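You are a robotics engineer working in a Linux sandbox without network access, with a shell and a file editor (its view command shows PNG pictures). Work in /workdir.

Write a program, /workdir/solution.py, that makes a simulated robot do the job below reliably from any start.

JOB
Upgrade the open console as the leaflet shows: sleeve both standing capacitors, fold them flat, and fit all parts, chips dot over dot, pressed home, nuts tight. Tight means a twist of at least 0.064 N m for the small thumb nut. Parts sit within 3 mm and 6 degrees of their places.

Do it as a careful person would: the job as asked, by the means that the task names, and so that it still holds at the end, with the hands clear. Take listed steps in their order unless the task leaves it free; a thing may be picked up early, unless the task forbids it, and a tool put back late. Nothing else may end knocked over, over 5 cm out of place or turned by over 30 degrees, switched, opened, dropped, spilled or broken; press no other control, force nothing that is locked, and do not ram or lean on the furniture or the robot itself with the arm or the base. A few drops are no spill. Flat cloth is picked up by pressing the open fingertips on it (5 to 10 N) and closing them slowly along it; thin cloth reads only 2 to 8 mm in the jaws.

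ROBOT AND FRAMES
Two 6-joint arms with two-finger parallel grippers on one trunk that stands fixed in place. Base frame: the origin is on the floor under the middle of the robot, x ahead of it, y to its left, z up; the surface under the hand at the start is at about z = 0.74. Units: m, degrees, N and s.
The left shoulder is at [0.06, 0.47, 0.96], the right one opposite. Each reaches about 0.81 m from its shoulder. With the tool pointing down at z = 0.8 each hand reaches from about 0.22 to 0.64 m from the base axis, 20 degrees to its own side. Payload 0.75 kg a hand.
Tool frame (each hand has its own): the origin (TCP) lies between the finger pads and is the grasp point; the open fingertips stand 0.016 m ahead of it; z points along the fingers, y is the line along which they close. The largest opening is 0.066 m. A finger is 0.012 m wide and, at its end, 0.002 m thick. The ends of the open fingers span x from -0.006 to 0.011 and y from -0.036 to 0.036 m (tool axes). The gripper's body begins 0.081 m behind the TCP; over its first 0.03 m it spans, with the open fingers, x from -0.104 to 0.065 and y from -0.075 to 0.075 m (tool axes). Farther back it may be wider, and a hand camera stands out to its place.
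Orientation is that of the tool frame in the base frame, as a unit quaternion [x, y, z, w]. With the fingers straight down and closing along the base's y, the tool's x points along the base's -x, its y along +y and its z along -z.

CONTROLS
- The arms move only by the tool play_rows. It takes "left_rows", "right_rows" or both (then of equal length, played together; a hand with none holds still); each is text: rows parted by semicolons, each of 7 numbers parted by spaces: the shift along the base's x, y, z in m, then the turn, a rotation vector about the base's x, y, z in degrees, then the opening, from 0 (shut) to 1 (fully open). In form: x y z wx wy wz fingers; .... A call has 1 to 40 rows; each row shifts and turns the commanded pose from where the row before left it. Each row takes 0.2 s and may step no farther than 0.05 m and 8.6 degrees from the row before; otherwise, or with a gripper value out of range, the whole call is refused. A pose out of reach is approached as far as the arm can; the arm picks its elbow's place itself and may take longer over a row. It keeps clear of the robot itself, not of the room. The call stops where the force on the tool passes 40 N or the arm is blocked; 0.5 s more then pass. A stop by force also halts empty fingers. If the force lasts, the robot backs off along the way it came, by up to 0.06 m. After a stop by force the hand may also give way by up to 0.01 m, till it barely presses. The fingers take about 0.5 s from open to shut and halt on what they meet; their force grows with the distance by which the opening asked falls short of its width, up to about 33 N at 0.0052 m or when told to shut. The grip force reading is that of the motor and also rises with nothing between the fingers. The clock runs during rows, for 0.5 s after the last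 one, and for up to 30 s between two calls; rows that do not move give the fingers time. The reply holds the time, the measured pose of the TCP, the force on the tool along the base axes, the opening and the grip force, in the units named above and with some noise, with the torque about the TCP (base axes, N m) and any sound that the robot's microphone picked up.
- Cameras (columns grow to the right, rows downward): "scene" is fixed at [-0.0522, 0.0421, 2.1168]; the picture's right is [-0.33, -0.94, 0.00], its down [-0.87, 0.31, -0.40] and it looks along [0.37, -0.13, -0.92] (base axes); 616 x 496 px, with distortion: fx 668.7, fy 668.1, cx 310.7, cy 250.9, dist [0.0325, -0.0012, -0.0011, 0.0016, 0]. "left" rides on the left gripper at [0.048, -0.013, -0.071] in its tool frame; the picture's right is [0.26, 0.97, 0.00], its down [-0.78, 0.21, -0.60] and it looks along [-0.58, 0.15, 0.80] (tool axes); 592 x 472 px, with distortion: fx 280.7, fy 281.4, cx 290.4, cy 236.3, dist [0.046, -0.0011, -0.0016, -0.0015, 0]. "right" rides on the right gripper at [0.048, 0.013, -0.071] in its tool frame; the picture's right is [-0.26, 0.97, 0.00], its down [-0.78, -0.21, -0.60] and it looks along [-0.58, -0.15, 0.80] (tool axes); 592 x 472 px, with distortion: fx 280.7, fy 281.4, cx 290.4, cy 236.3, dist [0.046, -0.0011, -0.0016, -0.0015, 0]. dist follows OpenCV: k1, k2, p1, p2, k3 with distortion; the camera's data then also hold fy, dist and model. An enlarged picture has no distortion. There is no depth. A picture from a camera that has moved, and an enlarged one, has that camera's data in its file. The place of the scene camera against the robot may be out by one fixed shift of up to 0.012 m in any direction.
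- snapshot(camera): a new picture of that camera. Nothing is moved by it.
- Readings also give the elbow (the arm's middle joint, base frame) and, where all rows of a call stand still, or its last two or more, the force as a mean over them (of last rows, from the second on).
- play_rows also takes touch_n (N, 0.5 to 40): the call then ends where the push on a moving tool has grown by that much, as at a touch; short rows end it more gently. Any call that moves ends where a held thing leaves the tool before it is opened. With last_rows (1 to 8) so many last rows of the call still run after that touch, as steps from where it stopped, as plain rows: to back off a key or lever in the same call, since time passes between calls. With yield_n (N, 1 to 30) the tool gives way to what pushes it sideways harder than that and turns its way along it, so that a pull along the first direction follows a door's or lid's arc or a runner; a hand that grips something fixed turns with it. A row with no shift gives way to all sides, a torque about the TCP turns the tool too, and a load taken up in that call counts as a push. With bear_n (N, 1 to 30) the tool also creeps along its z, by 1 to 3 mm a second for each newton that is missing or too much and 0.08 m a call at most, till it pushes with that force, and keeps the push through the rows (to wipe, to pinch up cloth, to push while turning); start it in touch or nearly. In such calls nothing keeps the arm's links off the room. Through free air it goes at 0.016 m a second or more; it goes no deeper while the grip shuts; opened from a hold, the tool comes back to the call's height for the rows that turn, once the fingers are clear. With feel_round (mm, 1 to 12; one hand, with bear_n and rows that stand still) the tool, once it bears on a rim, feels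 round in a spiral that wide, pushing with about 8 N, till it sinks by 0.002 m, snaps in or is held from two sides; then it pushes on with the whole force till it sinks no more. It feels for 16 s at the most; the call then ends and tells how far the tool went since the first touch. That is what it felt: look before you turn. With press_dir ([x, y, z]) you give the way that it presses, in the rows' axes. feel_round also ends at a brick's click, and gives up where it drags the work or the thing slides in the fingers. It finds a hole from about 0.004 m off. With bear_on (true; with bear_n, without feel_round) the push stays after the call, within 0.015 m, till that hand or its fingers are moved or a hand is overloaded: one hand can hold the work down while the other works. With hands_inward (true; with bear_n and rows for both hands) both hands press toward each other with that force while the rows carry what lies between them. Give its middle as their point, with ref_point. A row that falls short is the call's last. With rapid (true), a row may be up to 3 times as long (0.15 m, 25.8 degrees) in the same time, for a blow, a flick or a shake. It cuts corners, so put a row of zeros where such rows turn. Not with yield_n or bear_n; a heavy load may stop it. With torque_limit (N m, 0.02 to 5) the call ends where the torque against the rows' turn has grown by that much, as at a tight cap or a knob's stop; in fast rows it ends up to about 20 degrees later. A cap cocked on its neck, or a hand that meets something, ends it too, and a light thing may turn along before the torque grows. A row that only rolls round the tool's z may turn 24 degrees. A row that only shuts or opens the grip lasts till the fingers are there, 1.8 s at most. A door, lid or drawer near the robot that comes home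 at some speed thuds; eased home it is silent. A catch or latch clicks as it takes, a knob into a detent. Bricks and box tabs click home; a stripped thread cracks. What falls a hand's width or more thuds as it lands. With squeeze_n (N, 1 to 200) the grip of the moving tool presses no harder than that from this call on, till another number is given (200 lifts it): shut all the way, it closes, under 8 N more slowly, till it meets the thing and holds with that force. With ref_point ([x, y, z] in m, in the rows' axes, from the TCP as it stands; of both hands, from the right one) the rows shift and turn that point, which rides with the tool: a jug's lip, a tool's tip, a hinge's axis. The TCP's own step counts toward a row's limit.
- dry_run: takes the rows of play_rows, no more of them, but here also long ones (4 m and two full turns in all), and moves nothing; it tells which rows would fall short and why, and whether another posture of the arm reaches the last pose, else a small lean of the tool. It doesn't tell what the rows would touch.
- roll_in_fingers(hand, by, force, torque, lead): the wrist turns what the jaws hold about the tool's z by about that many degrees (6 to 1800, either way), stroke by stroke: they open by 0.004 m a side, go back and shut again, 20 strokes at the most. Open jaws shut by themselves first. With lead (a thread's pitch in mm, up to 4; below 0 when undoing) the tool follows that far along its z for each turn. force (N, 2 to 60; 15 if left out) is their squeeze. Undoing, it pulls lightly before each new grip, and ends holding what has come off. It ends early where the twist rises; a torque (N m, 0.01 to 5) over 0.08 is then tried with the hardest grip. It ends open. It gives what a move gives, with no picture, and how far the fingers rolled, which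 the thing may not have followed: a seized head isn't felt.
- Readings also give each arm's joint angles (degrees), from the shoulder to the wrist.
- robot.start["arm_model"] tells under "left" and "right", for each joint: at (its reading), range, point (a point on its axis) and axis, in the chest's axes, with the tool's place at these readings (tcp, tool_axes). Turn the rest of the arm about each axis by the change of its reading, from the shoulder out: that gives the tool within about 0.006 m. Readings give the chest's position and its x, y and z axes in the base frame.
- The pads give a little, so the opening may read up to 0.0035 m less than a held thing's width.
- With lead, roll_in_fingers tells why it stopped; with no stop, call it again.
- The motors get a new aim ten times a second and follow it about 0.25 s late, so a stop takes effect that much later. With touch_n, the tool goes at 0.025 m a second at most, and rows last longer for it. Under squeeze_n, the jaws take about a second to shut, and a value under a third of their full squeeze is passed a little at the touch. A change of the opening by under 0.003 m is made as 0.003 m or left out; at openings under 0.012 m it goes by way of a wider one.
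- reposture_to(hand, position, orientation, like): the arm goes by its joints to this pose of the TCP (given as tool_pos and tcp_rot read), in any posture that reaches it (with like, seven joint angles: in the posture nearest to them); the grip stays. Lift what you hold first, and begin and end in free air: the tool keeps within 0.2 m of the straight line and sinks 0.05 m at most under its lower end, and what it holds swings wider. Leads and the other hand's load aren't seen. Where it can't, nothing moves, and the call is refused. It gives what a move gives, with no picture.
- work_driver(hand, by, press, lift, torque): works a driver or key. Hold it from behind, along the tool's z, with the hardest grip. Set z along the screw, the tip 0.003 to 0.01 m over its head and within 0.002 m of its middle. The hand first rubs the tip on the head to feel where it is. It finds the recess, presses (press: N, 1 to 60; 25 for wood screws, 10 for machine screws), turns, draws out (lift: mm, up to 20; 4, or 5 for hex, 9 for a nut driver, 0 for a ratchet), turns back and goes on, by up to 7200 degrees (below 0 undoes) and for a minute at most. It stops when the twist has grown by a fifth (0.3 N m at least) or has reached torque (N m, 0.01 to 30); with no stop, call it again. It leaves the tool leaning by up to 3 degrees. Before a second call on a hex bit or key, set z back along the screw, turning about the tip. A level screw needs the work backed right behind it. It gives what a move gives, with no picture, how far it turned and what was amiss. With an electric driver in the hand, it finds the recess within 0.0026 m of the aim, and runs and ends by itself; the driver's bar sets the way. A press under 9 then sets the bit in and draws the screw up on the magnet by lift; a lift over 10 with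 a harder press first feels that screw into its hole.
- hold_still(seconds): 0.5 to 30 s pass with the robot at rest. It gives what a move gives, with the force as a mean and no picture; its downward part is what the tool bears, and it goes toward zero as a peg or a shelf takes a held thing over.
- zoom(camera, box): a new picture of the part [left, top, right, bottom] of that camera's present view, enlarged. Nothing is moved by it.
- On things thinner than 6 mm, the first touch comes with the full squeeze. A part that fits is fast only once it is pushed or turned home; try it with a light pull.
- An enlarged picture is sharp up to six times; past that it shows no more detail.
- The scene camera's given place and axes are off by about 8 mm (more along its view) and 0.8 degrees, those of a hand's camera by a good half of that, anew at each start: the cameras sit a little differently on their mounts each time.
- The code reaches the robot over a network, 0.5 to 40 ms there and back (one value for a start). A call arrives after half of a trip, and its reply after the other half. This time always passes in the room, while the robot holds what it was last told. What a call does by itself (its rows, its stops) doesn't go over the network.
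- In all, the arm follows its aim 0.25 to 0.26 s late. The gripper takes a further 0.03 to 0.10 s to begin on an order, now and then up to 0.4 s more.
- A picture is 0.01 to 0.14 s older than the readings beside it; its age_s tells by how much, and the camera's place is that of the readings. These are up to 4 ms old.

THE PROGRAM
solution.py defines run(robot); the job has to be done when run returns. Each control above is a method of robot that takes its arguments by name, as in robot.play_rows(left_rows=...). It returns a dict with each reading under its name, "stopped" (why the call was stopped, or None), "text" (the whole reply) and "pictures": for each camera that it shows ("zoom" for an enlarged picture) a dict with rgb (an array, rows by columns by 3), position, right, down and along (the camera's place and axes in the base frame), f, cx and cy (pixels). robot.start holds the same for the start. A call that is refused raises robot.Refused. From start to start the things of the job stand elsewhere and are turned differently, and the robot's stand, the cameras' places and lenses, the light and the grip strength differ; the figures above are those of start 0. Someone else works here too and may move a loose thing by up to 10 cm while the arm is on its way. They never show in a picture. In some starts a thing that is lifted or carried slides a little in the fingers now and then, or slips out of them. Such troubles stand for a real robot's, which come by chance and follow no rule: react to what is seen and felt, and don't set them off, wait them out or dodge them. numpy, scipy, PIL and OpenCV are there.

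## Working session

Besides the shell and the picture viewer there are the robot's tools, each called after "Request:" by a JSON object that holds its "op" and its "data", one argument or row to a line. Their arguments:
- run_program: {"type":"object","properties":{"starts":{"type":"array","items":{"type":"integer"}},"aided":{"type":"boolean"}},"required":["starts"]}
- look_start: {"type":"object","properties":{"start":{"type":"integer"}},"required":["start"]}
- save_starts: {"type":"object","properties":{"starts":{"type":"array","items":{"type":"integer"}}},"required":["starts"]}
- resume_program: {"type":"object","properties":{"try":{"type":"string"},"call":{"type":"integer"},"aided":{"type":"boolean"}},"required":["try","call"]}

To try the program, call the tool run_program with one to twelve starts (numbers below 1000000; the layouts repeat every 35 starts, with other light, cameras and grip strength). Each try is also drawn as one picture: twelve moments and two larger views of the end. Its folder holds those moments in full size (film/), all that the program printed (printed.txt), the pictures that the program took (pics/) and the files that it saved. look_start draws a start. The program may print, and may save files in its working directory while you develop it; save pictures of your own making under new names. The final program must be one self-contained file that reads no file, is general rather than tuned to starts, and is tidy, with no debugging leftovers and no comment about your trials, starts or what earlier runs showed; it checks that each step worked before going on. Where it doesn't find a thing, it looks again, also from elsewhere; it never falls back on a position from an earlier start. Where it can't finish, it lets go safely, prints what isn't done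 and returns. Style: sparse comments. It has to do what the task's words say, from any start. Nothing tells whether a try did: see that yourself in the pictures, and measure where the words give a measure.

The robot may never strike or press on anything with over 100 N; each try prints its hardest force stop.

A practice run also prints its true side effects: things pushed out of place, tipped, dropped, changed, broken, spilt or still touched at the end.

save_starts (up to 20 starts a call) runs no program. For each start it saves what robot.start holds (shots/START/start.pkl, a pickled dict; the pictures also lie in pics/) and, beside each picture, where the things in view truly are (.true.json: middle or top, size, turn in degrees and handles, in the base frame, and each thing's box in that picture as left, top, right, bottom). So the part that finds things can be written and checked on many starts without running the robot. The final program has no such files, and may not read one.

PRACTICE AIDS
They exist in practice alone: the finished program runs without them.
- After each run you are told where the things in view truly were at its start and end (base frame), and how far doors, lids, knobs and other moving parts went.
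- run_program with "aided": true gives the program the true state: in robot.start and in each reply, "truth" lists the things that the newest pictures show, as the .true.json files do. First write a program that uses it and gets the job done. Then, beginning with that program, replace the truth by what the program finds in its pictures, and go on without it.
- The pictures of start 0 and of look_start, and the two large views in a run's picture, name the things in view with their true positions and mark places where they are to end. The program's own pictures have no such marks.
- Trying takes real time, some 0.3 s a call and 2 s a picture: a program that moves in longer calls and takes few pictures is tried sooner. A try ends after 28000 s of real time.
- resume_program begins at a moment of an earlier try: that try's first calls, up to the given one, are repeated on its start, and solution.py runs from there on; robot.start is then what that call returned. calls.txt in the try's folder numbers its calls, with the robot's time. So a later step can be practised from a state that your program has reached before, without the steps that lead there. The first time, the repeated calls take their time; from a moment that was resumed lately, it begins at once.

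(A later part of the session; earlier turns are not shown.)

```bash
cd /workdir; ls runs/022_start403 runs/022_start403/film; cat dev/t76.py; cat src/j_job.py
```

```text
runs/022_start403:
calls.txt
film
film.png
pics
printed.txt
solution.py

runs/022_start403/film:
00_0s.png
01_34s.png
02_92s.png
03_133s.png
04_234s.png
05_325s.png
06_502s.png
07_693s.png
08_856s.png
09_1000s.png
10_1230s.png
11_1429s.png
import sys; sys.path[:0]=['/workdir/dev','/workdir/src']
from aid import *
import spy,time;spy.log=lambda *a:None
def state(s,n,console=None,drag=(0,0),turn=0):
    b=offline(s,drag);b.bumps=[];b.leaflet=b.mat@shift(200,0,-5)
    if console is not None: b.console=console
    b.console=b.console@pose(rot(EZ,turn*DEG))
    for k in range(n):
        p=next((p for p in b.loose if p.kind is STEPS[k][0]),None)
        if p: b.loose.remove(p)
        p=Part(STEPS[k][0],None);p.seat=shift(STEPS[k][1])
        if k<2 and n>1: b.folded=[True,True];p.seat=pivot(k,90)@shift(0,0,2)
        p.pose=b.console@p.seat;b.fitted.append(p)
    return b,next((p for p in b.loose if p.kind is STEPS[n][0]),None),b.console@shift(STEPS[n][1])
if __name__=='__main__':
  for c in (None,pose(rot(EZ,95*DEG),(463,-73,745)),pose(rot(EZ,95*DEG),(460,-70,745))):
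    b,p,seat=state(4,11,c)
    print(np.round(free_spots(b,b.terrain([p]),p.kind.radius)).tolist())
    try: m=plan(b,p,seat);print(m.arm.side,m.final,m.target[:3,3])
    except NoHold as e: print(e)
from i_hands import *


# ---------------------------------------------------------------- the job

# Heights over its seat: where a part first meets the console, where it stops unforced, and below which it is in.
ENTRIES = {SLEEVE: (30, 0, 19), SPACER: (19, 0, 9), CARD: (9, 1, 3.2), NUT: (6, 4, 5.4), LID: (9, 1, 4.5), SINK: (17, 0, 6),
           JACK: (7, 1, 3.5), GUIDE: (15, 0, 7), **dict.fromkeys(CHIPS, (4, 1, 3.1))}
SNAPPING = (*CHIPS, CARD, LID, JACK)
CLEARLY_SEEN = {SINK: 0.37, LID: 0.5, JACK: 0.5, NUT: 0.45}
RESTS_ON = {CARD: SPACER, NUT: CARD, GRAPHICS: CARD}
STROKE, NUT_RUN, NUT_GRIP, TIGHT = 150 * DEG, 1400 * DEG, 4.6, 0.13
PATIENCE = 3600


def sits(kind, M, seat):
    """Whether a part at M is in its seat, if not yet home."""
    off = apply(M, kind.middle) - apply(seat, kind.middle)
    aside, above = {SLEEVE: (4.5, 5), NUT: (2.2, 6.5)}.get(kind, (2.2, 2.8))
    return norm(off[:2]) < aside and off[2] < above and turn_between(kind, M, seat) < (20 if kind.round else 8) * DEG


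def sleeve_seat(k, degrees):
    """Where a sleeve sits on a capacitor that is folded so far."""
    return pivot(k, degrees) @ shift(0, 0, 2)


class Job(Hands):
    def __init__(self, robot):
        super().__init__(robot)
        self.seated, self.bent, self.station = {}, set(), None
        self.troubled, self.uncovered, self.drags = False, 0, 0

    def locate(self, kind):
        """The likeliest loose part of a kind, or one that lies on the console, searched for and studied where need be."""
        for _ in range(60):
            part = max((p for p in self.loose if p.kind is kind), key=lambda p: p.likeness + self.on_console(p.middle), default=None)
            if part is None:
                self.seek(kind)
                continue
            upright = part.pose[2, 2] > 0.7
            unsure = (kind in CHIPS and upright and not part.dotted) or (kind is NUT and not upright and not part.studied)
            if part.studied > 1 or (part.likeness > (0.55, 0.3)[part.studied] and not unsure):
                return part
            self.study(part)
        raise Hopeless(f'no {kind.name} was made out')

    def uncover(self, card):
        """Moves the card and looks where it lay, since small parts may hide under it."""
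        place, self.uncovered = card.middle, self.uncovered + 0.25
        with contextlib.suppress(NoHold):
            self.move_aside(card)
        self.uncovered = np.ceil(self.uncovered)
        self.scan([place], 220, 70)

    def seek(self, kind):
        """Looks for a missing part, first under the card."""
        card = next((p for p in self.loose if p.kind is CARD), None)
        if card and self.uncovered < 1 + (self.rounds > 2):
            self.uncover(card)
        elif self.pending[0] or self.rounds < 7:
            if self.rounds == 4 and not self.pending[0]:
                self.phantoms = []
            self.search(kind)
        else:
            raise Hopeless(f'no {kind.name} was found')

    def make_room(self, part, seat):
        """Looks again at a part that offers no hold, then clears what is in the way or rakes it nearer, and at last distrusts it."""
        if part.studied < 2:
            return self.study(part)
        for point in (apply(seat, part.kind.middle), part.middle):
            for other in sorted(self.loose, key=lambda p: norm(p.middle - point) - p.kind.radius):
                if other is not part and norm(other.middle - point) < other.kind.radius + part.kind.radius + 14:
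                    with contextlib.suppress(NoHold):
                        return self.move_aside(other)
        if part.likeness > 0.8:
            with contextlib.suppress(NoHold):
                return self.rake(part)
        self.phantoms.append(part)
        self.forget(part)

    def offer(self, arm, seat, aside):
        """Lines the load up over its seat and lowers it in; returns the height at which it stays."""
        kind = arm.load.kind
        entry, rest, inside = ENTRIES[kind]
        middle = apply(seat, kind.middle)

        def tool_at(height):
            return self.console @ shift(*aside, height) @ seat @ inv(arm.held)

        if self.hover(arm, self.console @ shift(0, 0, entry + 16) @ seat).score < 0.25:
            raise Trouble(f'the {kind.name} has turned in the fingers')
        for height in (entry + 9, entry + 5):
            if height < entry + 9:
                see_held(arm)
            self.aim_at(arm, middle, 130, False)
            if kind is not SLEEVE and self.terrain().tip_room(tool_at(rest)[None], arm.gap)[0] < -2.5:
                raise Trouble(f'the {kind.name} has slid too far')
            arm.line(tool_at(height))
        left = feel_in(arm, tool_at, entry + 2.5, rest, inside * (kind is SLEEVE))
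        spy.log('left', kind.name, left)  #dev
        if kind is NUT and left < inside + 0.5:
            # A nut that has caught the thread stays behind under a light pull.
            arm.roll(arm.solve(shift(0, 0, -3) @ arm.tool), STROKE)
            arm.grip(0, 4)
            arm.rise(14)
            arm.grip(0, kind.squeeze)
        elif left > inside or kind in SNAPPING:
            return left
        see_held(arm)
        self.glimpse(arm, middle, 130, False)
        off = apply(inv(self.console) @ arm.tool @ arm.held, kind.middle) - middle
        spy.log('seen at', off)  #dev
        return off[2] if norm(off[:2]) < (4.8 if kind.round else 2.5) else entry

    def put_in(self, arm, seat):
        """Offers the load to its seat till it goes in or stays behind there."""
        kind = arm.load.kind
        entry, _, inside = ENTRIES[kind]
        arm.heard = []
        for attempt in range(2 if kind is SLEEVE else 5):
            try:
                left = self.offer(arm, seat, self.random.normal(0, 0.5, 2) * (attempt > 1))
                if left < inside or (kind in SNAPPING and 'snap' in arm.heard):
                    return
                arm.rise(max(entry + 12 - left, 8))
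            except Trouble:
                if arm.lost_load and apart(arm.tool @ arm.held, self.console @ seat)[0] < entry + 26:
                    spy.log('stayed behind', kind.name, arm.gap)  #dev
                    return
                raise
        raise Trouble(f'the {kind.name} does not go in')

    def count_in(self, n, part):
        part.seat, self.seated[n] = shift(STEPS[n][1]), part
        part.pose = self.console @ part.seat
        self.fitted.append(part)

    def place(self, n):
        """Brings a part to the seat of step n, or at least a move nearer to it."""
        kind, seat = STEPS[n][0], self.console @ shift(STEPS[n][1])
        for part in self.loose:
            if part.kind is kind and sits(kind, part.pose, seat):
                spy.log('found in its seat', kind.name)  #dev
                self.count_in(n, part)
                self.phantoms.append(part)
                return self.forget(part)
        if n in self.bent:
            self.bent.remove(n)
            self.stand_up(n)
        part = self.locate(kind)
        if sits(kind, part.pose, seat):
            return
        if kind is CARD and self.uncovered < 1 and sum(p.kind is NUT and p.likeness > 0.5 for p in self.loose) < len(STUDS):
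            return self.uncover(part)
        try:
            move = plan(self, part, None if kind in CHIPS and not part.dotted and part.studied < 3 else seat, self.barred)
        except NoHold:
            spy.log('no hold', kind.name, part.middle, part.studied, part.likeness)  #dev
            return self.make_room(part, seat)
        arm, seat = move.arm, inv(self.console) @ move.target
        self.pick(part, move)
        if not move.final:
            return self.set_down(arm, move.target, move.openings[1])
        if kind is NUT:
            q = arm.solve(move.target @ NUT.likes @ inv(arm.held))
            seat = seat @ NUT.likes[np.argmin(np.where(arm.reaches(q), np.abs(q[:, 5] + 0.85 * STROKE), 9))]
        if kind is SLEEVE:
            self.bent.add(n)
        self.put_in(arm, seat)
        try:
            if kind in SNAPPING and not arm.lost_load:
                arm.grip(0, 200)
                press(arm, (10, 18, 24))
                arm.push(3, squeeze_n=5)
        finally:
            self.count_in(n, part)
            part.fast = kind in SNAPPING and 'snap' in arm.heard
            self.let_go(arm, move.openings[1])
        if not part.fast and kind is not NUT:
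            part.fast = self.in_place(n, arm) and kind not in SNAPPING

    def in_place(self, n, arm=None):
        """Tells whether the part of step n is in its seat; if not, it counts as loose again."""
        part = self.seated[n]
        kind, middle = part.kind, apply(part.seat, part.kind.middle)
        seats = np.array([sleeve_seat(n, a) for a in (0, 10, 20)] if kind is SLEEVE else [shift(0, 0, 2 * (kind is NUT)) @ part.seat])
        self.fitted.remove(part)
        try:
            for attempt in range(3):
                point, size = apply(self.console, middle), kind.radius + 100
                view = arm.look_at(point, size) if arm and not attempt else self.look_down(point, 170, size, whim=0.25 * attempt)
                if view is None:
                    continue
                steady = self.see_console(view, [(kind.shape, self.console @ part.seat)], middle)
                fits = [(track(kind.shape, view, M, 4, about_middle(kind, M, (3, 3, 1.2), 2), grain=0.4), M) for M in self.console @ seats]
                fit, M = max(fits, key=lambda pair: pair[0].score)
                spy.log('in place', kind.name, fit.score, apply(fit.pose, kind.middle) - apply(M, kind.middle), apart(fit.pose, M)[1] / DEG, mark_shows(view, kind, fit.pose)); spy.show(view, 'seat', (self.board(), self.console), (kind.shape, fit.pose))  #dev
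                wrong_way = kind in CHIPS and mark_shows(view, kind, fit.pose) is False
                if fit.score > CLEARLY_SEEN.get(kind, 0.6) and sits(kind, fit.pose, M) and not wrong_way:
                    return True
                if not steady and attempt < 2:
                    self.check_console()
        finally:
            self.fitted.append(part)
        self.fitted.remove(self.seated.pop(n))
        self.recheck(Part(kind, self.console @ part.seat))
        return False

    def press_top(self, n):
        """Presses a part home with the shut fingertips."""
        part = self.seated[n]
        spot = apply(part.seat, [0, 0, part.kind.outer[:, 2].max()])
        arm, M = self.hand_at(apply(self.console, spot) + EZ, self.console[:3, int(part.kind in (LID, JACK))])
        R = M[:3, :3]
        tip = TIP_MIDDLE + 4.5 * np.clip(-R[2, 0] / 0.06, -1, 1) * EX

        def tool_at(height):
            return pose(R, apply(self.console, spot + height * EZ) - R @ tip)

        arm.opening, arm.heard = 34, []
        travel(arm, arm.solve(tool_at(24)), self.terrain())
        self.aim_at(arm, spot, 120)
        arm.grip(0, 200)
        descend(arm, tool_at(0), (10,), 1)
        feel_in(arm, tool_at, 5, 0, sways=0)
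        press(arm, (12, 20, 27 + 3 * min(part.presses, 1)))
        part.fast, part.presses = 'snap' in arm.heard, part.presses + 1
        arm.rise(24)
        arm.grip(45)
        part.fast = part.fast or (self.in_place(n, arm) and part.presses > 2)

    def tighten(self, n):
        """Runs a nut down its stud stroke by stroke, at last slowly and with the hardest grip."""
        nut = self.seated[n]
        foot = nut.seat[:3, 3]
        arm, M = self.hand_at(apply(self.console, foot + 5 * EZ), self.console[:3, 0])
        R = arm.tool_at(np.r_[arm.solve(M)[:5], -STROKE])[:3, :3]

        def tool_at(height):
            return pose(R, apply(self.console, foot + height * EZ) - R @ [1, 0, TIP])

        arm.opening = 24
        travel(arm, arm.solve(tool_at(28)), self.terrain())
        self.aim_at(arm, foot, 110)
        descend(arm, tool_at(NUT_GRIP), (14, 7, 0))
        strikes = 0
        try:
            while not nut.fast:
                slowly = nut.turned > NUT_RUN
                arm.grip(0, 200 if slowly else 15, 4)
                spy.log('stroke', nut.turned / DEG, apply(inv(self.console) @ arm.tool, [0, 0, TIP]) - foot, arm.gap, 'drift', apply(self.console, foot) - apply(self.station, foot))  #dev
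                if abs(arm.gap - 13) > 2.2 or nut.turned > 3 * NUT_RUN:
                    break
                back = (apply(self.station, foot) - apply(self.console, foot)) * [1, 1, 0]
                q = arm.solve(shift(back / max(norm(back) / 3, 1)) @ tool_at(NUT_GRIP))
                # A stroke that is cut short or drags the console may have met the end of the thread, so the next one is slow.
                turned, nut.turned = nut.turned + 2 * STROKE, max(nut.turned + STROKE, NUT_RUN + STROKE)
                for to in np.linspace(-STROKE, STROKE, 26)[1:] if slowly else [STROKE]:
                    arm.roll(q, to, rest=3 if slowly else 1)
                    strikes = tally_twist(arm, strikes) if slowly else 0
                    if strikes > 2:
                        nut.fast = True
                        break
                if not nut.fast:
                    arm.grip(24)
                    arm.roll(arm.solve(tool_at(NUT_GRIP)), -STROKE)
                    self.aim_at(arm, foot, 100)
                    nut.turned = turned
                    if abs(apply(inv(self.console) @ arm.tool, [0, 0, TIP])[2] - foot[2] - NUT_GRIP + 0.3) < 2.5:
                        arm.correct(0.6, 0.5)
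                        arm.line(tool_at(NUT_GRIP), learn=None)
                    else:
                        descend(arm, tool_at(NUT_GRIP), (7, 0))
        finally:
            arm.grip(24, rest=3)
        arm.rise(26)
        if not nut.fast and self.in_place(n, arm):
            nut.turned = min(nut.turned, 2 * NUT_RUN)

    def fit(self, n):
        if self.done(n):
            return True
        if n not in self.seated:
            self.place(n)
        elif STEPS[n][0] is NUT:
            self.tighten(n)
        elif STEPS[n][0] in SNAPPING:
            self.press_top(n)
        else:
            part = self.seated[n]
            part.fast = self.in_place(n)
        return self.done(n)

    def stand_up(self, k):
        """Centres a bare capacitor between the fingers, since a sleeve that did not go on may have bent it over."""
        arm, _ = self.straddle(np.r_[CAPACITORS[k], CAP_TOP - 6], 50)
        arm.grip(0, 5, 6)
        spy.log('stand up', arm.gap)  #dev
        arm.grip(30, rest=3)
        arm.rise(34)

    def fold(self, k):
        """Pushes a sleeved capacitor over along its arc with the shut fingers."""
        def tool_at(degrees, clear):
            return pose(R, apply(self.console @ pivot(k, degrees), [0, 4.3 + clear, 18]) - R @ TIP_MIDDLE)

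        sleeve, middle = self.seated[k], apply(pivot(k, 45), [0, 5, 18])
        arm, M = self.hand_at(apply(self.console, middle), self.console[:3, 1])
        R, arm.opening = M[:3, :3], 30
        travel(arm, arm.solve(shift(0, 0, 30) @ tool_at(0, 13)), self.terrain())
        self.aim_at(arm, middle, 130)
        arm.opening = 0
        descend(arm, tool_at(0, 13), (14, 0), 1.5)
        arm.through(arm.solve(np.array([tool_at(a, 2 - a / 45) for a in range(0, 91, 6)])), learn=None)
        arm.line(tool_at(90, -5), learn=None)
        spy.log('folded', arm.tips - apply(tool_at(90, 0), TIP_MIDDLE), arm.force, arm.heard)  #dev
        arm.line(tool_at(90, 34), learn=None)
        self.folded[k], sleeve.seat = True, sleeve_seat(k, 90)
        arm.grip(50)
        view = arm.look_at(apply(self.console, middle), 110)
        self.see_console(view, near=middle)
        fits = [track(SLEEVE.shape, view, self.console @ sleeve_seat(k, a), 1.5, stiffness((1, 1, 2.5), 1), grain=0.4) for a in (90, 75, 60, 40, 20, 0)]
        spy.log('fold', np.array([f.score for f in fits]), untwist(inv(self.console @ sleeve.seat) @ fits[0].pose)); spy.show(view, 'fold', (self.board(), self.console), (SLEEVE.shape, fits[0].pose))  #dev
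        if fits[0].score < max(0.4, *[f.score - 0.03 for f in fits]):
            self.folded[k], sleeve.seat = False, sleeve_seat(k, 0)
        self.set_console(self.console, middle)
        return self.folded[k]

    def farthest_seat(self, M):
        shoulders = np.array([arm.chain.shoulder for arm in self.arms])
        return max(norm((apply(M, at) - shoulders)[:, :2]).min() + 65 * (kind is NUT) for kind, at in STEPS)

    def draw_console(self):
        """Draws the console a little nearer by its video socket where a seat is at the end of the arms' reach."""
        if self.farthest_seat(self.console) < 680:
            return True
        if self.station is None:
            steps = [shift(x, y, 0) for x in range(-32, 1, 2) for y in range(-24, 25, 2) if np.hypot(x, y) < 32.5]
            self.station = min(steps, key=lambda S: max(self.farthest_seat(S @ self.console), 672) + 0.05 * norm(S[:3, 3])) @ self.console
        way = (self.station - self.console)[:3, 3] * [1, 1, 0]
        if norm(way) < 5 + 4 * self.drags:
            return True
        for part in self.loose:
            if np.any(np.all(np.abs(apply(inv(self.station) @ part.pose, part.kind.skin)[:, :2]) < [140, 96], 1)):
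                self.move_aside(part)
                return False
        spot = np.array([25, -4, PCB + 1])
        arm, M = self.straddle(spot, 30)
        try:
            arm.grip(0, 200, 4)
            spy.log('drag', way, arm.gap, arm.tips - apply(M, TIP_MIDDLE))  #dev
            if abs(arm.gap - 19) < 3:
                arm.line(shift(way) @ M, 4, learn=None)
                lag = np.clip((way + apply(M, TIP_MIDDLE) - arm.tips) @ unit(way), 0, 10)
                arm.line(shift(way + lag * unit(way)) @ M, 4, learn=None)
                spy.log('dragged', arm.tips - apply(M, TIP_MIDDLE), arm.force)  #dev
                arm.relax()
                self.set_console(shift((arm.tips - apply(M, TIP_MIDDLE)) * [1, 1, 0]) @ self.console)
        finally:
            arm.grip(30, rest=3)
        arm.rise(34)
        self.drags += 1
        self.check_console()
        return False

    @property
    def clock(self):
        return max(arm.reply['t'] for arm in self.arms)

    def report(self, words):
        print(f'{self.clock:5.0f} s  {words}')

    def persist(self, step, *args, attempts=20, patience=PATIENCE):
        """Repeats a step till it tells that it is done."""
        self.barred, self.rounds, self.pending = [], 0, [[]]
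        for _ in range(attempts):
            if self.clock > patience:
                break
            try:
                if self.troubled:
                    self.recover()
                self.troubled = False
                if step(*args):
                    return True
            except Exception as trouble:
                spy.log('TROUBLE', trouble) if isinstance(trouble, Trouble) else spy.crash()  #dev
                if not isinstance(trouble, Trouble) and _ > 2: self.troubled = True; break  #dev
                self.report(f'Held up: {trouble}')
                self.troubled = True
                if isinstance(trouble, Hopeless):
                    break
        return False

    def done(self, n):
        return n in self.seated and self.seated[n].fast

    def assemble(self):
        for n, (kind, _) in enumerate(STEPS):
            if not self.done(n) and all(self.done(m) for m, (other, _) in enumerate(STEPS) if other is RESTS_ON.get(kind)):
                self.report(f'The {kind.name} is {"fitted" if self.persist(self.fit, n) else "not fitted"}.')
                spy.log('STEP', n, kind.name, self.done(n))  #dev
            for k in (0, 1) if n == 1 else ():
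                if self.done(k) and not self.folded[k]:
                    self.persist(self.fold, k, attempts=4)

    def work(self):
        self.prepare()
        retry(self.survey)
        self.persist(self.draw_console, attempts=6)
        self.station = self.console
        self.assemble()
        # Nothing snaps on the heat sink and the guide, so they are checked last; what is missing gets a second turn.
        for n, (kind, _) in enumerate(STEPS):
            if kind in (SINK, GUIDE) and self.done(n):
                self.persist(self.look_over, n, attempts=2)
        self.assemble()

    def look_over(self, n):
        return n not in self.seated or self.in_place(n)

    def withdraw(self):
        for arm in self.arms:
            self.park(arm)
        return True

    def left_to_do(self):
        return ([f'fit the {kind.name}' for n, (kind, _) in enumerate(STEPS) if not self.done(n)]
                + ['fold a capacitor' for folded in self.folded if not folded])


def press(arm, forces):
    """Pushes down ever harder till something snaps home."""
    arm.goal = arm.q.copy()
    for force in forces:
        if 'snap' not in arm.heard:
            arm.push(force)
            spy.log('press', force, arm.tips - apply(arm.tool_at(arm.goal), TIP_MIDDLE), arm.force, arm.heard)  #dev


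def tally_twist(arm, strikes):
    """Adds up the evidence that a nut is tight; the torque reading is too noisy to trust once."""
    twist = arm.twist()
    if twist > TIGHT:
        twist = min(twist, arm.twist(True) + 0.02)
    if twist < 0.6 * TIGHT and strikes < 2:
        return 0
    return strikes + int(twist > TIGHT) + int(twist > 1.45 * TIGHT)


def run(robot):
    robot = spy.start(robot)  #dev
    job = Job(robot)
    try:
        job.work()
    except Exception as error:
        print('Stopped:', error)
        spy.crash()  #dev
        job.troubled = True
    job.persist(job.withdraw, attempts=4, patience=np.inf)
    undone = job.left_to_do()
    print('Not done: ' + ', '.join(undone) if undone else 'The console is upgraded.')
    spy.log('END', undone, spy.cpu())  #dev
```

View /workdir/runs/022_start403/film.png

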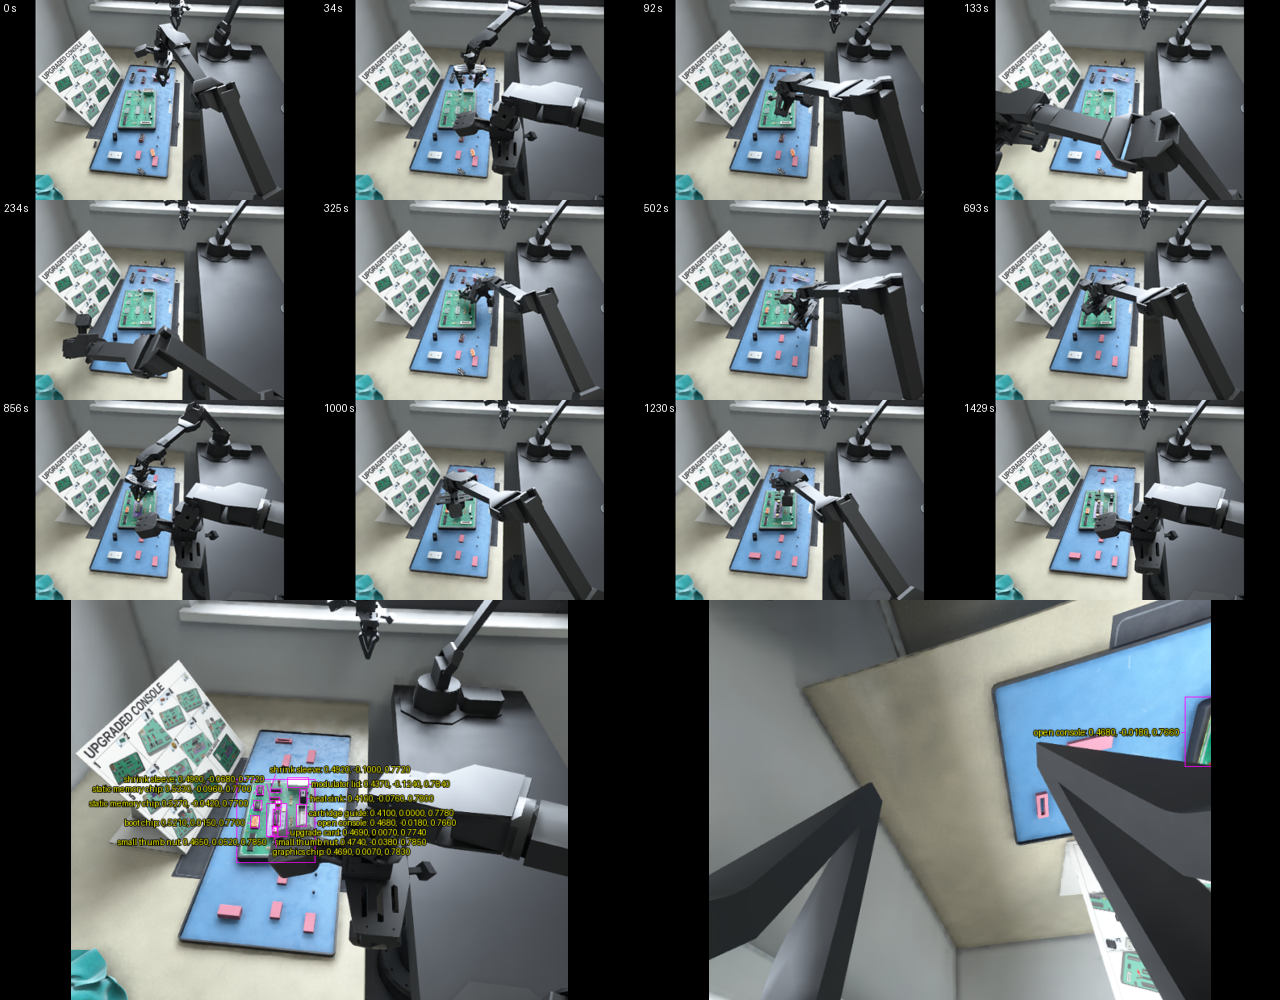

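```bash
cd /workdir; cat src/i_hands.py; cat runs/022_start403/printed.txt; cat dev/pz.py; nproc
```

```text
from h_plan import *


# ---------------------------------------------------------------- picking and placing

def about_tips(M):
    return shift(TIP_MIDDLE) @ M @ shift(-TIP_MIDDLE)


SLIDES = [about_tips(pose(rot(EY, turn * DEG), (x, 0, z))) for turn in (-20, -10, 0, 10, 20) for x in (-3, 0, 3) for z in (-3, 0, 3, 6)]


def leans(part):
    return part.kind in (CARD, JACK) or not part.kind.steady(part.pose)


def turn_between(kind, A, B):
    return min(apart(A @ like, B)[1] for like in kind.likes)


def same(a, b):
    return a.kind is b.kind and norm(a.middle - b.middle) < 2 and turn_between(a.kind, a.pose, b.pose) < 12 * DEG


def descend(arm, M, rises, tolerance=0.7):
    """Comes down to M by way of the given heights, trimming the aim at each; returns the last miss."""
    for rise in rises:
        goal = shift(0, 0, rise) @ M
        for _ in range(3):
            arm.line(goal, learn=0.0)
            miss = arm.tips - apply(goal, TIP_MIDDLE)
            spy.log('descend', rise, miss)  #dev
            if norm(miss[:2]) < tolerance + 0.12 * max(rise, 0) or rise < 2 or miss[2] > 6:
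                break
        if rise > 2:
            if miss[2] > 6:
                raise Trouble('something is in the way')
            arm.correct(0.55, rest=0)
    return miss


def feel_in(arm, tool_at, start, rest, guided=0.0, sways=2):
    """Lowers the tool till it bears, and feels round if that is above rest and guided; tool_at is its pose for a height."""
    def height():
        return arm.tips[2] - apply(tool_at(0), TIP_MIDDLE)[2]

    descend(arm, tool_at(start - 2.5), (2.5,), 0.2)
    aim, pushed, tries = start, 0.0, 0
    while height() > rest - 4 and aim > rest - 12:
        before = height()
        if pushed < (7 if rest + 4 < before < guided else 3.8):
            step = 2 if before > start - 8 or before < rest + 4 or pushed else 4
            aim -= step
            arm.line(tool_at(aim), learn=None if pushed or before < rest + 3 else 0.0)
            fall = before - height()
            pushed = 0.0 if fall > 0.6 * step and (not pushed or fall > 2) else max(pushed + step - fall, 0)
            spy.log('feel', aim, arm.tips - apply(tool_at(0), TIP_MIDDLE), pushed, arm.force[2])  #dev
        elif before < max(rest + 1.4, guided) or tries == sways:
            break
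        else:
            tries += 1
            arm.correct(1.0, height=0)
            arm.sway(1 + 1.3 * tries)
            pushed = max(pushed - before + height(), 0)
            spy.log('sway', tries, aim, arm.tips - apply(tool_at(0), TIP_MIDDLE))  #dev
    return height()


def see_held(arm):
    """Measures how the load sits in the fingers, also where it has slid."""
    kind = arm.load.kind
    view = arm.look_at(apply(arm.tool @ arm.held, kind.middle), 2 * kind.radius + 16)
    shape, matcher = kind.shape, Matcher(view, 0.35 * view.f / 90)

    def fitted(held, anchor, loose):
        prior = carried(stiffness((loose, 0.3, 0.8 * loose), (1, 4 * loose, 1.5)), shift(-TIP_MIDDLE) @ anchor)
        M = matcher.match(shape, arm.tool @ held, 2, False)[1]
        return fit_edges(shape, view, M, 0.8 * view.f / 90, prior, arm.tool @ anchor)

    if arm.lost_load:
        raise Trouble(f'the {kind.name} has slipped out')
    fit = fitted(arm.held, arm.taken, 1)
    if fit.score < 0.8:
        slid = max((S @ arm.held for S in SLIDES), key=lambda held: matcher.match(shape, arm.tool @ held, 2, False)[0])
        other = fitted(slid, slid, 2)
        ranges = [norm(apply(f.pose, kind.middle) - view.camera[:3, 3]) for f in (fit, other)]
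        if other.score > max(fit.score + 0.06 + 0.025 * np.ptp(ranges), 0.4):
            spy.log('slid', fit.score, other.score, untwist(shift(-TIP_MIDDLE) @ inv(arm.tool) @ other.pose @ inv(arm.taken) @ shift(TIP_MIDDLE)) / [1, 1, 1, DEG, DEG, DEG])  #dev
            fit, arm.taken = other, inv(arm.tool) @ other.pose
    spy.log('held', fit.score, fit.seen, untwist(shift(-TIP_MIDDLE) @ inv(arm.tool) @ fit.pose @ inv(arm.taken) @ shift(TIP_MIDDLE)) / [1, 1, 1, DEG, DEG, DEG], arm.gap); spy.show(view, 'held', (shape, fit.pose))  #dev
    if fit.score > 0.35:
        arm.held = inv(arm.tool) @ fit.pose
    return fit


class Hands(Eyes):
    """Takes loose parts up and puts them down.

    barred are the holds that were tried, bumps the spots that were not free, doubted a part to look at again.
    """

    def __init__(self, robot):
        super().__init__(robot)
        self.barred, self.bumps, self.doubted = [], [], None

    def confirm(self, arm, part):
        """Makes sure from close by that a part lies as it is thought to."""
        kind, point, tilt = part.kind, self.ground(part.middle), 4 if leans(part) else 1.2
        view = arm.look_at(part.middle, 2 * kind.radius + 44)
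        sight, prior = Sight(self, view, point), about_middle(kind, part.pose, (6, 6, 1.2), (tilt, tilt, 4))
        fits = [track(kind.shape, view, part.pose, reach, prior, (-6, 0, 6), grain=0.4) for reach in (2.5, 9)]
        fit, own = max(((fit, sight.judge(kind, fit)) for fit in fits), key=lambda pair: pair[1].worth)
        wrong, about = mark_shows(view, kind, fit.pose) is False, fit.pose @ pose(rot(EZ, np.pi))
        if kind in CHIPS and wrong and own.likeness > 0.2 and mark_shows(view, kind, about):
            part.pose, part.dotted, self.doubted = about, True, None
            self.barred.pop()
            raise Trouble(f'the {kind.name} lies the other way round')
        rivals = [p for p in sight.parts(self.kinds(), point, 12, self.terrain(bare=True)) if overlap(p, own) > 0.3 and not same(p, own)]
        beaten = wrong or any(p.worth > 1.15 * own.worth + 20 for p in rivals)
        spy.log('confirm', kind.name, fit.score, untwist(inv(part.pose) @ fit.pose) / [1, 1, 1, DEG, DEG, DEG], 'own', own.worth, own.likeness, [(p.kind.name, round(p.worth)) for p in rivals], beaten); spy.show(view, 'confirm', (kind.shape, fit.pose))  #dev
        if (own.likeness < 0.1 and fit.score < 0.62) or (beaten and part.studied < 2):
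            raise Trouble(f'the {kind.name} does not lie as it seemed to')
        part.pose, part.dotted = fit.pose, part.dotted or own.dotted

    def pick(self, part, move):
        arm, kind = move.arm, part.kind
        self.clear_for(arm)
        self.doubted, part.pose = part, part.pose @ move.like
        self.barred.append((arm.side, part.pose @ move.hold))
        arm.opening = min(move.width + 26, JAWS)
        travel(arm, arm.solve(shift(0, 0, 30) @ part.pose @ move.hold), self.terrain())
        self.confirm(arm, part)
        rise = np.clip(part.top + 7 - apply(part.pose @ move.hold, TIP_MIDDLE)[2], 9, 24)
        arm.line(shift(0, 0, rise) @ part.pose @ move.hold)
        view = arm.look_at(part.middle, 2 * kind.radius + 10)
        fit = track(kind.shape, view, part.pose, 3, about_middle(kind, part.pose, (2, 2, 0.8), (1, 1, 2)), grain=0.4)
        spy.log('refit', kind.name, fit.score, untwist(inv(part.pose) @ fit.pose) / [1, 1, 1, DEG, DEG, DEG]); spy.show(view, 'refit', (kind.shape, fit.pose))  #dev
        if fit.score < 0.2 and part.studied < 2:
            raise Trouble(f'the {kind.name} has gone')
        part.pose, arm.opening = fit.pose, move.openings[0]
        grasp = part.pose @ move.hold
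        room = self.terrain([part]).tip_room(grasp[None], arm.opening)[0]
        depth = -max(room, 0) - 1.5 if room < 1.3 else 0
        miss = descend(arm, grasp, (rise - 3, 3, depth), 0.25 * (arm.opening - move.width))
        if miss[2] > 1.2 - depth:
            arm.line(shift(0, 0, depth - min(miss[2], 3)) @ grasp, learn=None)
        spy.log('at grasp', room, arm.tips - apply(grasp, TIP_MIDDLE))  #dev
        arm.grip(0, kind.squeeze, 5)
        held = inv(arm.tool) @ part.pose
        middle, across = apply(held, kind.middle), held[:3, move.axis] * np.sign(held[1, move.axis])
        arm.held = arm.taken = shift(middle * [1, 0, 1]) @ pose(swing(across, EY)) @ shift(-middle) @ held
        spy.log('gripped', arm.gap, move.width, arm.reply[arm.side + '_gripper_force'])  #dev
        if abs(arm.gap - move.width + 0.4) > 2.6:
            if arm.gap < 1.5 and sum(apart(tool, grasp)[0] < 30 for _, tool in self.barred) > 1:
                self.phantoms.append(part)
            arm.grip(move.openings[0])
            raise Trouble(f'the {kind.name} was not caught')
        arm.load, arm.slipped, self.doubted = part, False, None
        self.forget(part)
        arm.rise(28)

    def hover(self, arm, M):
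        """Carries the load to a pose in the air and sees how it sits in the fingers."""
        kind = arm.load.kind
        travel(arm, arm.solve(M @ inv(arm.held)), self.terrain(), apply(arm.held, lattice(kind.outer.min(0), kind.outer.max(0), 12)))
        return see_held(arm)

    def let_go(self, arm, opening):
        part, arm.load = arm.load, None
        if part not in self.fitted:
            part.pose, self.doubted = arm.tool @ arm.held, part
        arm.grip(opening, rest=4)
        arm.rise(np.clip(part.top + 15 - arm.tips[2], 18, 36))
        arm.grip(opening + 22)
        return part

    def set_down(self, arm, target, opening):
        self.hover(arm, shift(0, 0, 24) @ target)
        self.bumps.append(apply(target, arm.load.kind.middle))
        descend(arm, target @ inv(arm.held), (10, 3, -1.5), 2)
        self.bumps.pop()
        part = self.let_go(arm, opening)
        sure = part.kind not in CHIPS or part.dotted
        laid = Part(part.kind, shift((part.middle - apply(target, part.kind.middle)) * [1, 1, 0]) @ target, part.worth, part.worth / (0.6 if sure else 0.3))
        laid.dotted, self.doubted = part.dotted, None
        self.clues = [c for c in self.clues if overlap(c, laid) < 0.2] + [laid]
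        self.sort_clues()
        if not part.kind.steady(target):
            self.recheck(laid)

    def move_aside(self, part):
        move = plan(self, part, None, self.barred)
        self.pick(part, move)
        self.set_down(move.arm, move.target, move.openings[1])

    def hand_at(self, point, across, tilts=range(-32, 33, 8), gap=0.0):
        """The arm and the pose that best bring the fingertips to a point, closing along a level line."""
        R = np.array([rot(np.cross(across, EZ), tilt * DEG) @ rot(across, lean * DEG) @ np.c_[np.cross(EZ, y), y, -EZ]
                      for y in (across, -across) for tilt in tilts for lean in range(-40, 41, 8)])
        tools, land = poses(R, point - R @ TIP_MIDDLE), self.terrain()
        costs = np.array([hand_cost(arm, tools, land, gap, lean_cost=1.5) + 0.1 * effort(np.nan_to_num(arm.solve(tools)), arm.goal)
                          for arm in self.arms])
        if not np.isfinite(costs.min()):
            raise Trouble('out of reach')
        side, k = np.unravel_index(np.argmin(costs), costs.shape)
        self.clear_for(self.arms[side])
        return self.arms[side], tools[k]

    def straddle(self, spot, opening):
        """Lowers open fingers to either side of a spot on the console, across its length; returns the arm and its pose."""
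        arm, M = self.hand_at(apply(self.console, spot), self.console[:3, 1], (0,), opening)
        arm.opening = opening
        travel(arm, arm.solve(shift(0, 0, 30) @ M), self.terrain())
        self.aim_at(arm, spot, 130)
        M = shift(apply(self.console, spot) - apply(M, TIP_MIDDLE)) @ M
        descend(arm, M, (12, 4, -1))
        return arm, M

    def rake_path(self, arm, part):
        """Tool poses that set the fingertips down behind a part and draw it towards the shoulder."""
        out, land = unit((part.middle - arm.chain.shoulder) * [1, 1, 0]), self.terrain([part])
        across, skin = np.cross(EZ, out), apply(part.pose, part.kind.skin) - part.middle
        hook = out * (5 + np.max(skin @ out * (np.abs(skin @ across) < 6))) + EZ * (6 + skin[:, 2].min())
        R, path = np.array([rot(across, -lean * DEG) @ np.c_[-out, across, -EZ] for lean in range(20, 50)]), []
        for middle in part.middle - np.arange(0, 40, 4)[:, None] * out:
            tools = poses(R, middle + hook - R @ TIP_MIDDLE)
            fine = np.flatnonzero(arm.reaches(arm.solve(tools), -2.5 * DEG) & (land.body_room(tools, 7) > 3))
            if not len(fine) or land.height(middle - 10 * out) > middle[2]:
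                break
            path.append(tools[fine[len(fine) // 2]])

    def rake(self, part):
        """Draws a part that lies at the end of the arms' reach nearer."""
        arm = min(self.arms, key=lambda arm: norm(part.middle - arm.chain.shoulder))
        path, before = self.rake_path(arm, part), part.middle
        tried = sum(norm(tool[:3, 3] - before) < 35 for _, tool in self.barred)
        if norm((before - arm.chain.shoulder)[:2]) < 660 or len(path) < 3 or tried > 2:
            raise NoHold(f'no way to rake the {part.kind.name}')
        self.clear_for(arm)
        self.barred.append((arm.side, path[0]))
        arm.opening, self.doubted = 34, part
        travel(arm, arm.solve(shift(0, 0, 30) @ path[0]), self.terrain())
        self.confirm(arm, part)
        arm.opening, path = 7, shift(part.middle - before) @ path
        descend(arm, path[0], (18, 10, 0), 1.5)
        spy.log('rake', len(path), arm.tips - apply(path[0], TIP_MIDDLE)); spy.show(arm.look_at(part.middle, 80), 'rake', (part.kind.shape, part.pose))  #dev
        for M in path[1:]:
            arm.line(M, learn=None)
        arm.rise(30)
        self.forget(part)
        self.doubted = None
        self.recheck(Part(part.kind, shift(apply(path[-1], TIP_MIDDLE) - apply(path[0], TIP_MIDDLE)) @ part.pose))

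    def recover(self):
        """Brings the hands up and empty after a mishap, and looks at what it may have changed."""
        jolted = any(arm.adrift for arm in self.arms)
        for arm in self.arms:
            if arm.lost_load:
                self.doubted, arm.load = Part(arm.load.kind, arm.tool @ arm.held), None
                self.sort_clues()
            if self.terrain().tip_room(arm.tool[None], arm.gap, True)[0] < 24 + 20 * bool(arm.load):
                arm.grip(0 if arm.load else arm.gap + 4)
                arm.rise(36)
        if jolted:
            self.check_console()
        for arm in self.arms:
            if arm.load:
                self.clear_for(arm)
                self.set_down(arm, place_for_load(self, arm), arm.gap + 8)
        part, self.doubted = self.doubted, None
        if part:
            self.recheck(part)
  276 s  The sleeve is fitted.
  332 s  The sleeve is fitted.
  443 s  The boot chip is fitted.
  554 s  The memory chip is fitted.
  595 s  The memory chip is fitted.
  648 s  The spacer is fitted.
  706 s  The spacer is fitted.
  753 s  The upgrade card is fitted.
  935 s  The thumb nut is fitted.
 1138 s  The thumb nut is fitted.
 1185 s  The graphics chip is fitted.
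 1231 s  The modulator lid is fitted.
 1284 s  The heat sink is fitted.
 1368 s  The jack block is fitted.
 1417 s  The cartridge guide is fitted.
The console is upgraded.
"""pz.py RUN cols scale call...  or  RUN cols scale @x,y,z : pictures of a final run"""
import sys; sys.path[:0]=['/workdir/dev','/workdir/src']
from dv import *
import json
run,cols,sc=sys.argv[1],int(sys.argv[2]),float(sys.argv[3]);P=picfiles(run);ims=[]
sel=[]
for a in sys.argv[4:]:
    if a[0]=='@':
        p=np.array(a[1:].split(',')[:3],float)/1000
        for n,f in P.items():
            j=json.load(open(f[:-3]+'json'));d=p-j['position'];z=d@j['along']
            u=d@j['right']/z*j['f']+j['cx'];v=d@j['down']/z*j['f']+j['cy']
            if z>0 and 60<u<530 and 60<v<410 and j['f']/z>800: sel.append(n)
    elif '-' in a: lo,hi=map(int,a.split('-'));sel+=[n for n in P if lo<=n<=hi]
    else: sel.append(int(a))
print(sel)
for n in sel[:24]:
    im=cv2.resize(cv2.imread(P[n]),None,fx=sc,fy=sc,interpolation=cv2.INTER_AREA);im=cv2.resize(im,(int(592*sc),int(472*sc)));cv2.putText(im,str(n),(4,16),0,.6,(0,255,255),2);ims.append(im)
ims+=[ims[0]*0]*(-len(ims)%cols)
cv2.imwrite('/tmp/m.png',np.vstack([np.hstack(ims[i:i+cols]) for i in range(0,len(ims),cols)]))
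2
```

```bash
cd /workdir; cat src/f_bench.py; cat dev/aid.py | head -120
```

```text
from e_room import *


# ---------------------------------------------------------------- the bench

CONSOLE, TRAY = Shape(console_pieces(), 2.0), Shape(tray_pieces(), 4.0)
MAT_EDGE = Shape([MAT, *MAT_LINES, box(300, 720, (-5, 5), weight=0), box((150, 400), 600, (-5, 5), weight=0)], 3.0, 150)


def level(M, z):
    """The same place and heading, level and at the given height."""
    return pose(rot(EZ, np.arctan2(M[1, 0], M[0, 0])), (M[0, 3], M[1, 3], z))


def green_outline(view):
    """The middle and heading of the largest green patch."""
    rgb = view.soft(1.5)
    green = (rgb[..., 1] > 1.12 * rgb[..., 0] + 6) & (rgb[..., 1] > 1.08 * rgb[..., 2] + 3) & (view.blocked == 0)
    green = cv2.morphologyEx(green.astype(np.uint8), cv2.MORPH_CLOSE, np.ones((7, 7), np.uint8))
    patches = cv2.findContours(cv2.morphologyEx(green, cv2.MORPH_OPEN, np.ones((5, 5), np.uint8)),
                               cv2.RETR_EXTERNAL, cv2.CHAIN_APPROX_NONE)[0]
    grounds = [view.on_level(c[:, 0], FLOOR + PCB)[:, :2].astype(np.float32) for c in patches]
    grounds = [g for g in grounds if norm(g.mean(0) - [470, -50]) < 300]
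    if not grounds:
        return None
    middle, size, heading = cv2.minAreaRect(max(grounds, key=cv2.contourArea))
    return pose(rot(EZ, (heading + 90 * (size[0] < size[1])) * DEG), (*middle, FLOOR))


def console_in(view, guess):
    """The console's fit, from its green board or, where the colours are washed out, from its edges near a guess."""
    def best(starts):
        fits = [fit_edges(CONSOLE, view, M @ pose(rot(EZ, turn)), reach, prior) for M in starts for turn in (0, np.pi) for reach in (12, 24)]
        return max(fits, key=lambda f: f.score, default=Fit(guess))

    prior, green = stiffness(30, 8), green_outline(view)
    fit = best([] if green is None else [green])
    if fit.score < 0.5:
        fit = best([fit.pose] + [track(CONSOLE, view, guess, 80, prior, range(first, first + 90, 3)).pose for first in (-45, 45, 135, 225)])
    return fit


class Part:
    """A part and where it lies; once it is fitted, seat is its pose on the console."""

    def __init__(self, kind, M, worth=0.0, area=1.0):
        self.kind, self.pose, self.worth, self.area = kind, M, worth, area
        self.seat, self.dotted, self.fast, self.studied, self.presses, self.turned = None, False, False, 0, 0, 0.0

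    @property
    def likeness(self):
        return self.worth / self.area

    @property
    def middle(self):
        return apply(self.pose, self.kind.middle)

    @property
    def top(self):
        return apply(self.pose, self.kind.outer)[:, 2].max()


class Bench:
    """What is known of the bench, and how the arms are measured against it."""

    def __init__(self, robot):
        self.robot = robot
        self.arms = [Arm(robot, side) for side in ('right', 'left')]
        self.console = self.tray = self.mat = self.leaflet = None
        self.fitted, self.loose, self.clutter, self.folded, self.surveyed = [], [], [], [False, False], False
        self.random = np.random.default_rng(0)
        self._board = None, None

    def set_console(self, M, near=None):
        """Takes the console as level; a point on it that is given stays where M has it."""
        self.console = level(M, FLOOR)
        if near is not None:
            self.console = shift(apply(M, near) - apply(self.console, near)) @ self.console
        for part in self.fitted:
            part.pose = self.console @ part.seat

    def capacitor(self, k):
        return pivot(k, 90 * self.folded[k])

    def board(self):
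        """The console with all that is fitted, as one shape."""
        state = [p.seat.tobytes() for p in self.fitted] + self.folded
        if state != self._board[0]:
            pieces = CONSOLE.pieces + [CAPACITOR.placed(self.capacitor(k), 0.3) for k in (0, 1)]
            for part in self.fitted:
                pieces += [p.placed(part.seat, 0.3) for p in part.kind.shape.pieces if p.weight >= 0.5]
            self._board = state, Shape(pieces, 2.0)
        return self._board[1]

    def behind_leaflet(self, rise, margin):
        """The corners of the space that the leaflet takes up above a height; till it is seen, wherever it may stand."""
        foot, half = self.leaflet, LEAFLET_WIDTH / 2
        if foot is None:
            foot, half = shift(*((567, -50) if self.mat is None else self.mat[:2, 3] + [165, 0]), TABLE), 325
        return apply(foot, corners((rise * np.tan(LEAFLET_LEAN) - margin, -half - margin, 0), (400, half + margin, rise)))

    def terrain(self, without=(), bare=False):
        land = Terrain(TABLE)
        x, y = (455, -50) if self.mat is None else self.mat[:2, 3]
        unsure = 50 * (self.mat is None)
        land.raise_to(corners((0, -190, 0), (175, 190, 0)), BERTH)
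        for lo, hi in (((0, -135), (140, 135)), ((0, -800), (950, y - 535)), ((x - 75 - unsure, y + 555 - unsure), (950, 800))):
            land.raise_to(corners((*lo, 0), (*hi, 0)), WALL)
        for rise in range(0, 280, 10):
            land.raise_to(self.behind_leaflet(rise, 6), TABLE + rise + 10)
        land.raise_to(corners((x + 175, y + 370, 0), (950, 800, 0)), TABLE + 50)
        if not self.surveyed:
            land.raise_to(corners((190, -800, 0), (950, 800, 0)), FLOOR + 35)
            land.raise_to(corners((x - 150, y - 210, 0), (950, y + 190, 0)), FLOOR + 62)
            return land
        land.add([box(300, 720, (-5, 0))] + TRAY.pieces, self.tray)
        land.add([box(262, 172, (0, PCB + (0 if bare else 2.6)))] + CONSOLE.pieces, self.console)
        for k in (0, 1):
            land.add([CAPACITOR, LEAD], self.console @ self.capacitor(k))
        for part in self.fitted + ([] if bare else self.loose + self.clutter):
            if part not in without:
                land.add(part.kind.hull, part.pose)
        return land

    def park(self, arm):
        travel(arm, parking(arm), self.terrain())

    def vantages(self, arm, point, distance):
        for farther in (0, 40, 90, -60):
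            q, rays = viewpoints(arm, point, distance + farther, self.terrain())
            if len(q):
                return q, rays
        raise Trouble('no place to look from')

    def find_console(self, arm):
        """Finds the console wherever it stands."""
        guess = shift(470, -50, FLOOR) if self.console is None else self.console
        for attempt in range(6):
            q, rays = self.vantages(arm, apply(guess, [0, 0, PCB]), 380)
            cost = angle(rays, -EZ) + 0.3 * np.abs(q[:, 5] - q[:, 0]) + self.random.uniform(0, 0.2 * attempt, len(q))
            travel(arm, q[np.argmin(cost)], self.terrain())
            view = arm.look()
            fit = console_in(view, guess)
            spy.log('find', fit.score, fit.seen); spy.show(view, 'find', (CONSOLE, fit.pose))  #dev
            if fit.score > 0.45:
                return view, fit
            if fit.score > 0.27:
                guess = level(fit.pose, FLOOR)
        raise Trouble('the console was not found')

    def take_sighting(self, arm, view, fit):
        tool = inv(fit.pose) @ view.camera @ inv(arm.mount)
        doubt = 0.3 * np.linalg.inv(carried(fit.info, tool)) + np.linalg.inv(stiffness(0.35, 0.12))
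        arm.learn(self.console @ tool, np.linalg.inv(doubt))

    def calibrate(self, arm):
        """Learns the arm's errors from pictures of the console, taken in unlike postures."""
        view, fit = self.find_console(arm)
        if not any(other.sightings for other in self.arms if other is not arm):
            self.console = level(fit.pose, FLOOR)
        arm.sightings = []
        self.take_sighting(arm, view, fit)
        for attempt in range(14):
            misses = attempt + 1 - len(arm.sightings)
            point = self.console[:3, 3] + [-20, 50 if arm.side == 'left' else -50, PCB]
            q, rays = self.vantages(arm, point, (230, 190, 160)[min(attempt, 2)])
            seen = np.array([s[0] for s in arm.sightings])
            novelty = np.min(norm((q[:, None] - seen) * [3, 1.5, 1, 1, 2, 0.5]), 1)
            cost = 0.25 * effort(q, arm.goal) - novelty + 3 * np.maximum(angle(rays, -EZ) - 40 * DEG, 0)
            travel(arm, q[np.argmin(cost + self.random.uniform(0, 0.2 + 0.3 * misses, len(q)))], self.terrain())
            view = arm.look((60, 0, 532, 376))
            wide = len(arm.sightings) < 4
            fit = track(CONSOLE, view, self.console, 45 if wide else 15, stiffness(20, 6), (-4, 0, 4) if wide else (0,))
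            fit = fit_edges(CONSOLE, view, fit.pose, 8, stiffness(20, 6))
            spy.log('cal', fit.score, fit.seen, untwist(inv(self.console) @ fit.pose) / [1, 1, 1, DEG, DEG, DEG])  #dev
            if fit.score > 0.47 and fit.seen > 300:
                self.take_sighting(arm, view, fit)
            if len(arm.sightings) >= 7:
                break
        if len(arm.sightings) < 4:
            raise Trouble('the console could not be measured')
        spy.log('calibrated', arm.side, arm.offsets / DEG, untwist(arm.base), untwist(self.console))  #dev

    def square_up(self):
        """Shifts and turns all that is known so that the measured shoulders lie where the robot has them."""
        true = np.array([arm.chain.shoulder for arm in self.arms])
        seen = np.array([apply(arm.base, arm.chain.shoulder) for arm in self.arms])
        back = shift(true.mean(0) * [1, 1, 0]) @ pose(swing((seen[1] - seen[0]) * [1, 1, 0], true[1] - true[0]))
        back = back @ shift(-seen.mean(0) * [1, 1, 0])
        self.console = back @ self.console
        for arm in self.arms:
            arm.base, arm.sightings = back @ arm.base, [(q, back @ tool, info) for q, tool, info in arm.sightings]
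        spy.log('square', norm(seen[1] - seen[0]), untwist(self.console))  #dev

    def prepare(self):
        for arm in self.arms:
            arm.repose(parking(arm))
        for arm in self.arms:
            for turn in (0, 25, -25, 50):
                if turn:
                    travel(arm, parking(arm) + [0, 0, 0, 0, 0, turn * DEG], self.terrain())
                if arm.find_mount():
                    break
        for arm in sorted(self.arms, key=lambda arm: arm.dazzled):
            retry(self.calibrate, arm)
            retry(self.park, arm)
        self.square_up()
import sys; sys.path[:0]=['/workdir/dev','/workdir/src']
from h_plan import *
import json,pickle
NAMES={'shrink sleeve':SLEEVE,'boot chip':BOOT,'static memory chip':MEMORY,'nylon spacer':SPACER,'upgrade card':CARD,'small thumb nut':NUT,'graphics chip':GRAPHICS,'modulator lid':LID,'heat sink':SINK,'jack block':JACK,'cartridge guide':GUIDE}
def guesses(t):
    k=NAMES[t['name']];c=np.array(t['centre'])*1000;tl=t['tilt']*DEG
    Rs=[rot(EZ,t['yaw']*DEG)] if tl==0 else [rot(EZ,(t['yaw']+d)*DEG)@rot(ax,s*tl) for d in(0,90,180,270) for ax in(EX,EY) for s in(-1,1)]
    return [pose(R,c-R@k.middle) for R in Rs]
def offline(s,drag=(0,0)):
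    class R: start=pickle.load(open(f'/workdir/shots/{s}/start.pkl','rb'))
    b=Eyes(R);T={}
    for c in('scene','left','right'):
        for t in json.load(open(f'/workdir/shots/{s}/pics/000_{c}.true.json'))['things']: T[t['name'],tuple(t['centre'])]=t
    for t in T.values():
        if t['name'] in NAMES:
            k=NAMES[t['name']];G=guesses(t)
            if k is JACK and t['tilt']: G=[M for M in G if (M[2,0]>.9 if t['tilt']==90 else M[2,0]<-.3)] or G
            elif t['tilt']==90 and k is not SLEEVE: G=[M for M in G if abs(M[2,1])>.9]
            b.loose.append(Part(k,G[0]));b.loose[-1].t=t
            if k is LID: b.tray=shift(*(np.array(t['centre'][:2])*1000-[65,295]),FLOOR)
        elif 'console' in t['name']: b.console=pose(rot(EZ,t['yaw']*DEG),np.r_[np.array(t['centre'][:2])*1000+drag,FLOOR])
    b.surveyed=True;b.mat=b.tray
    return b
```

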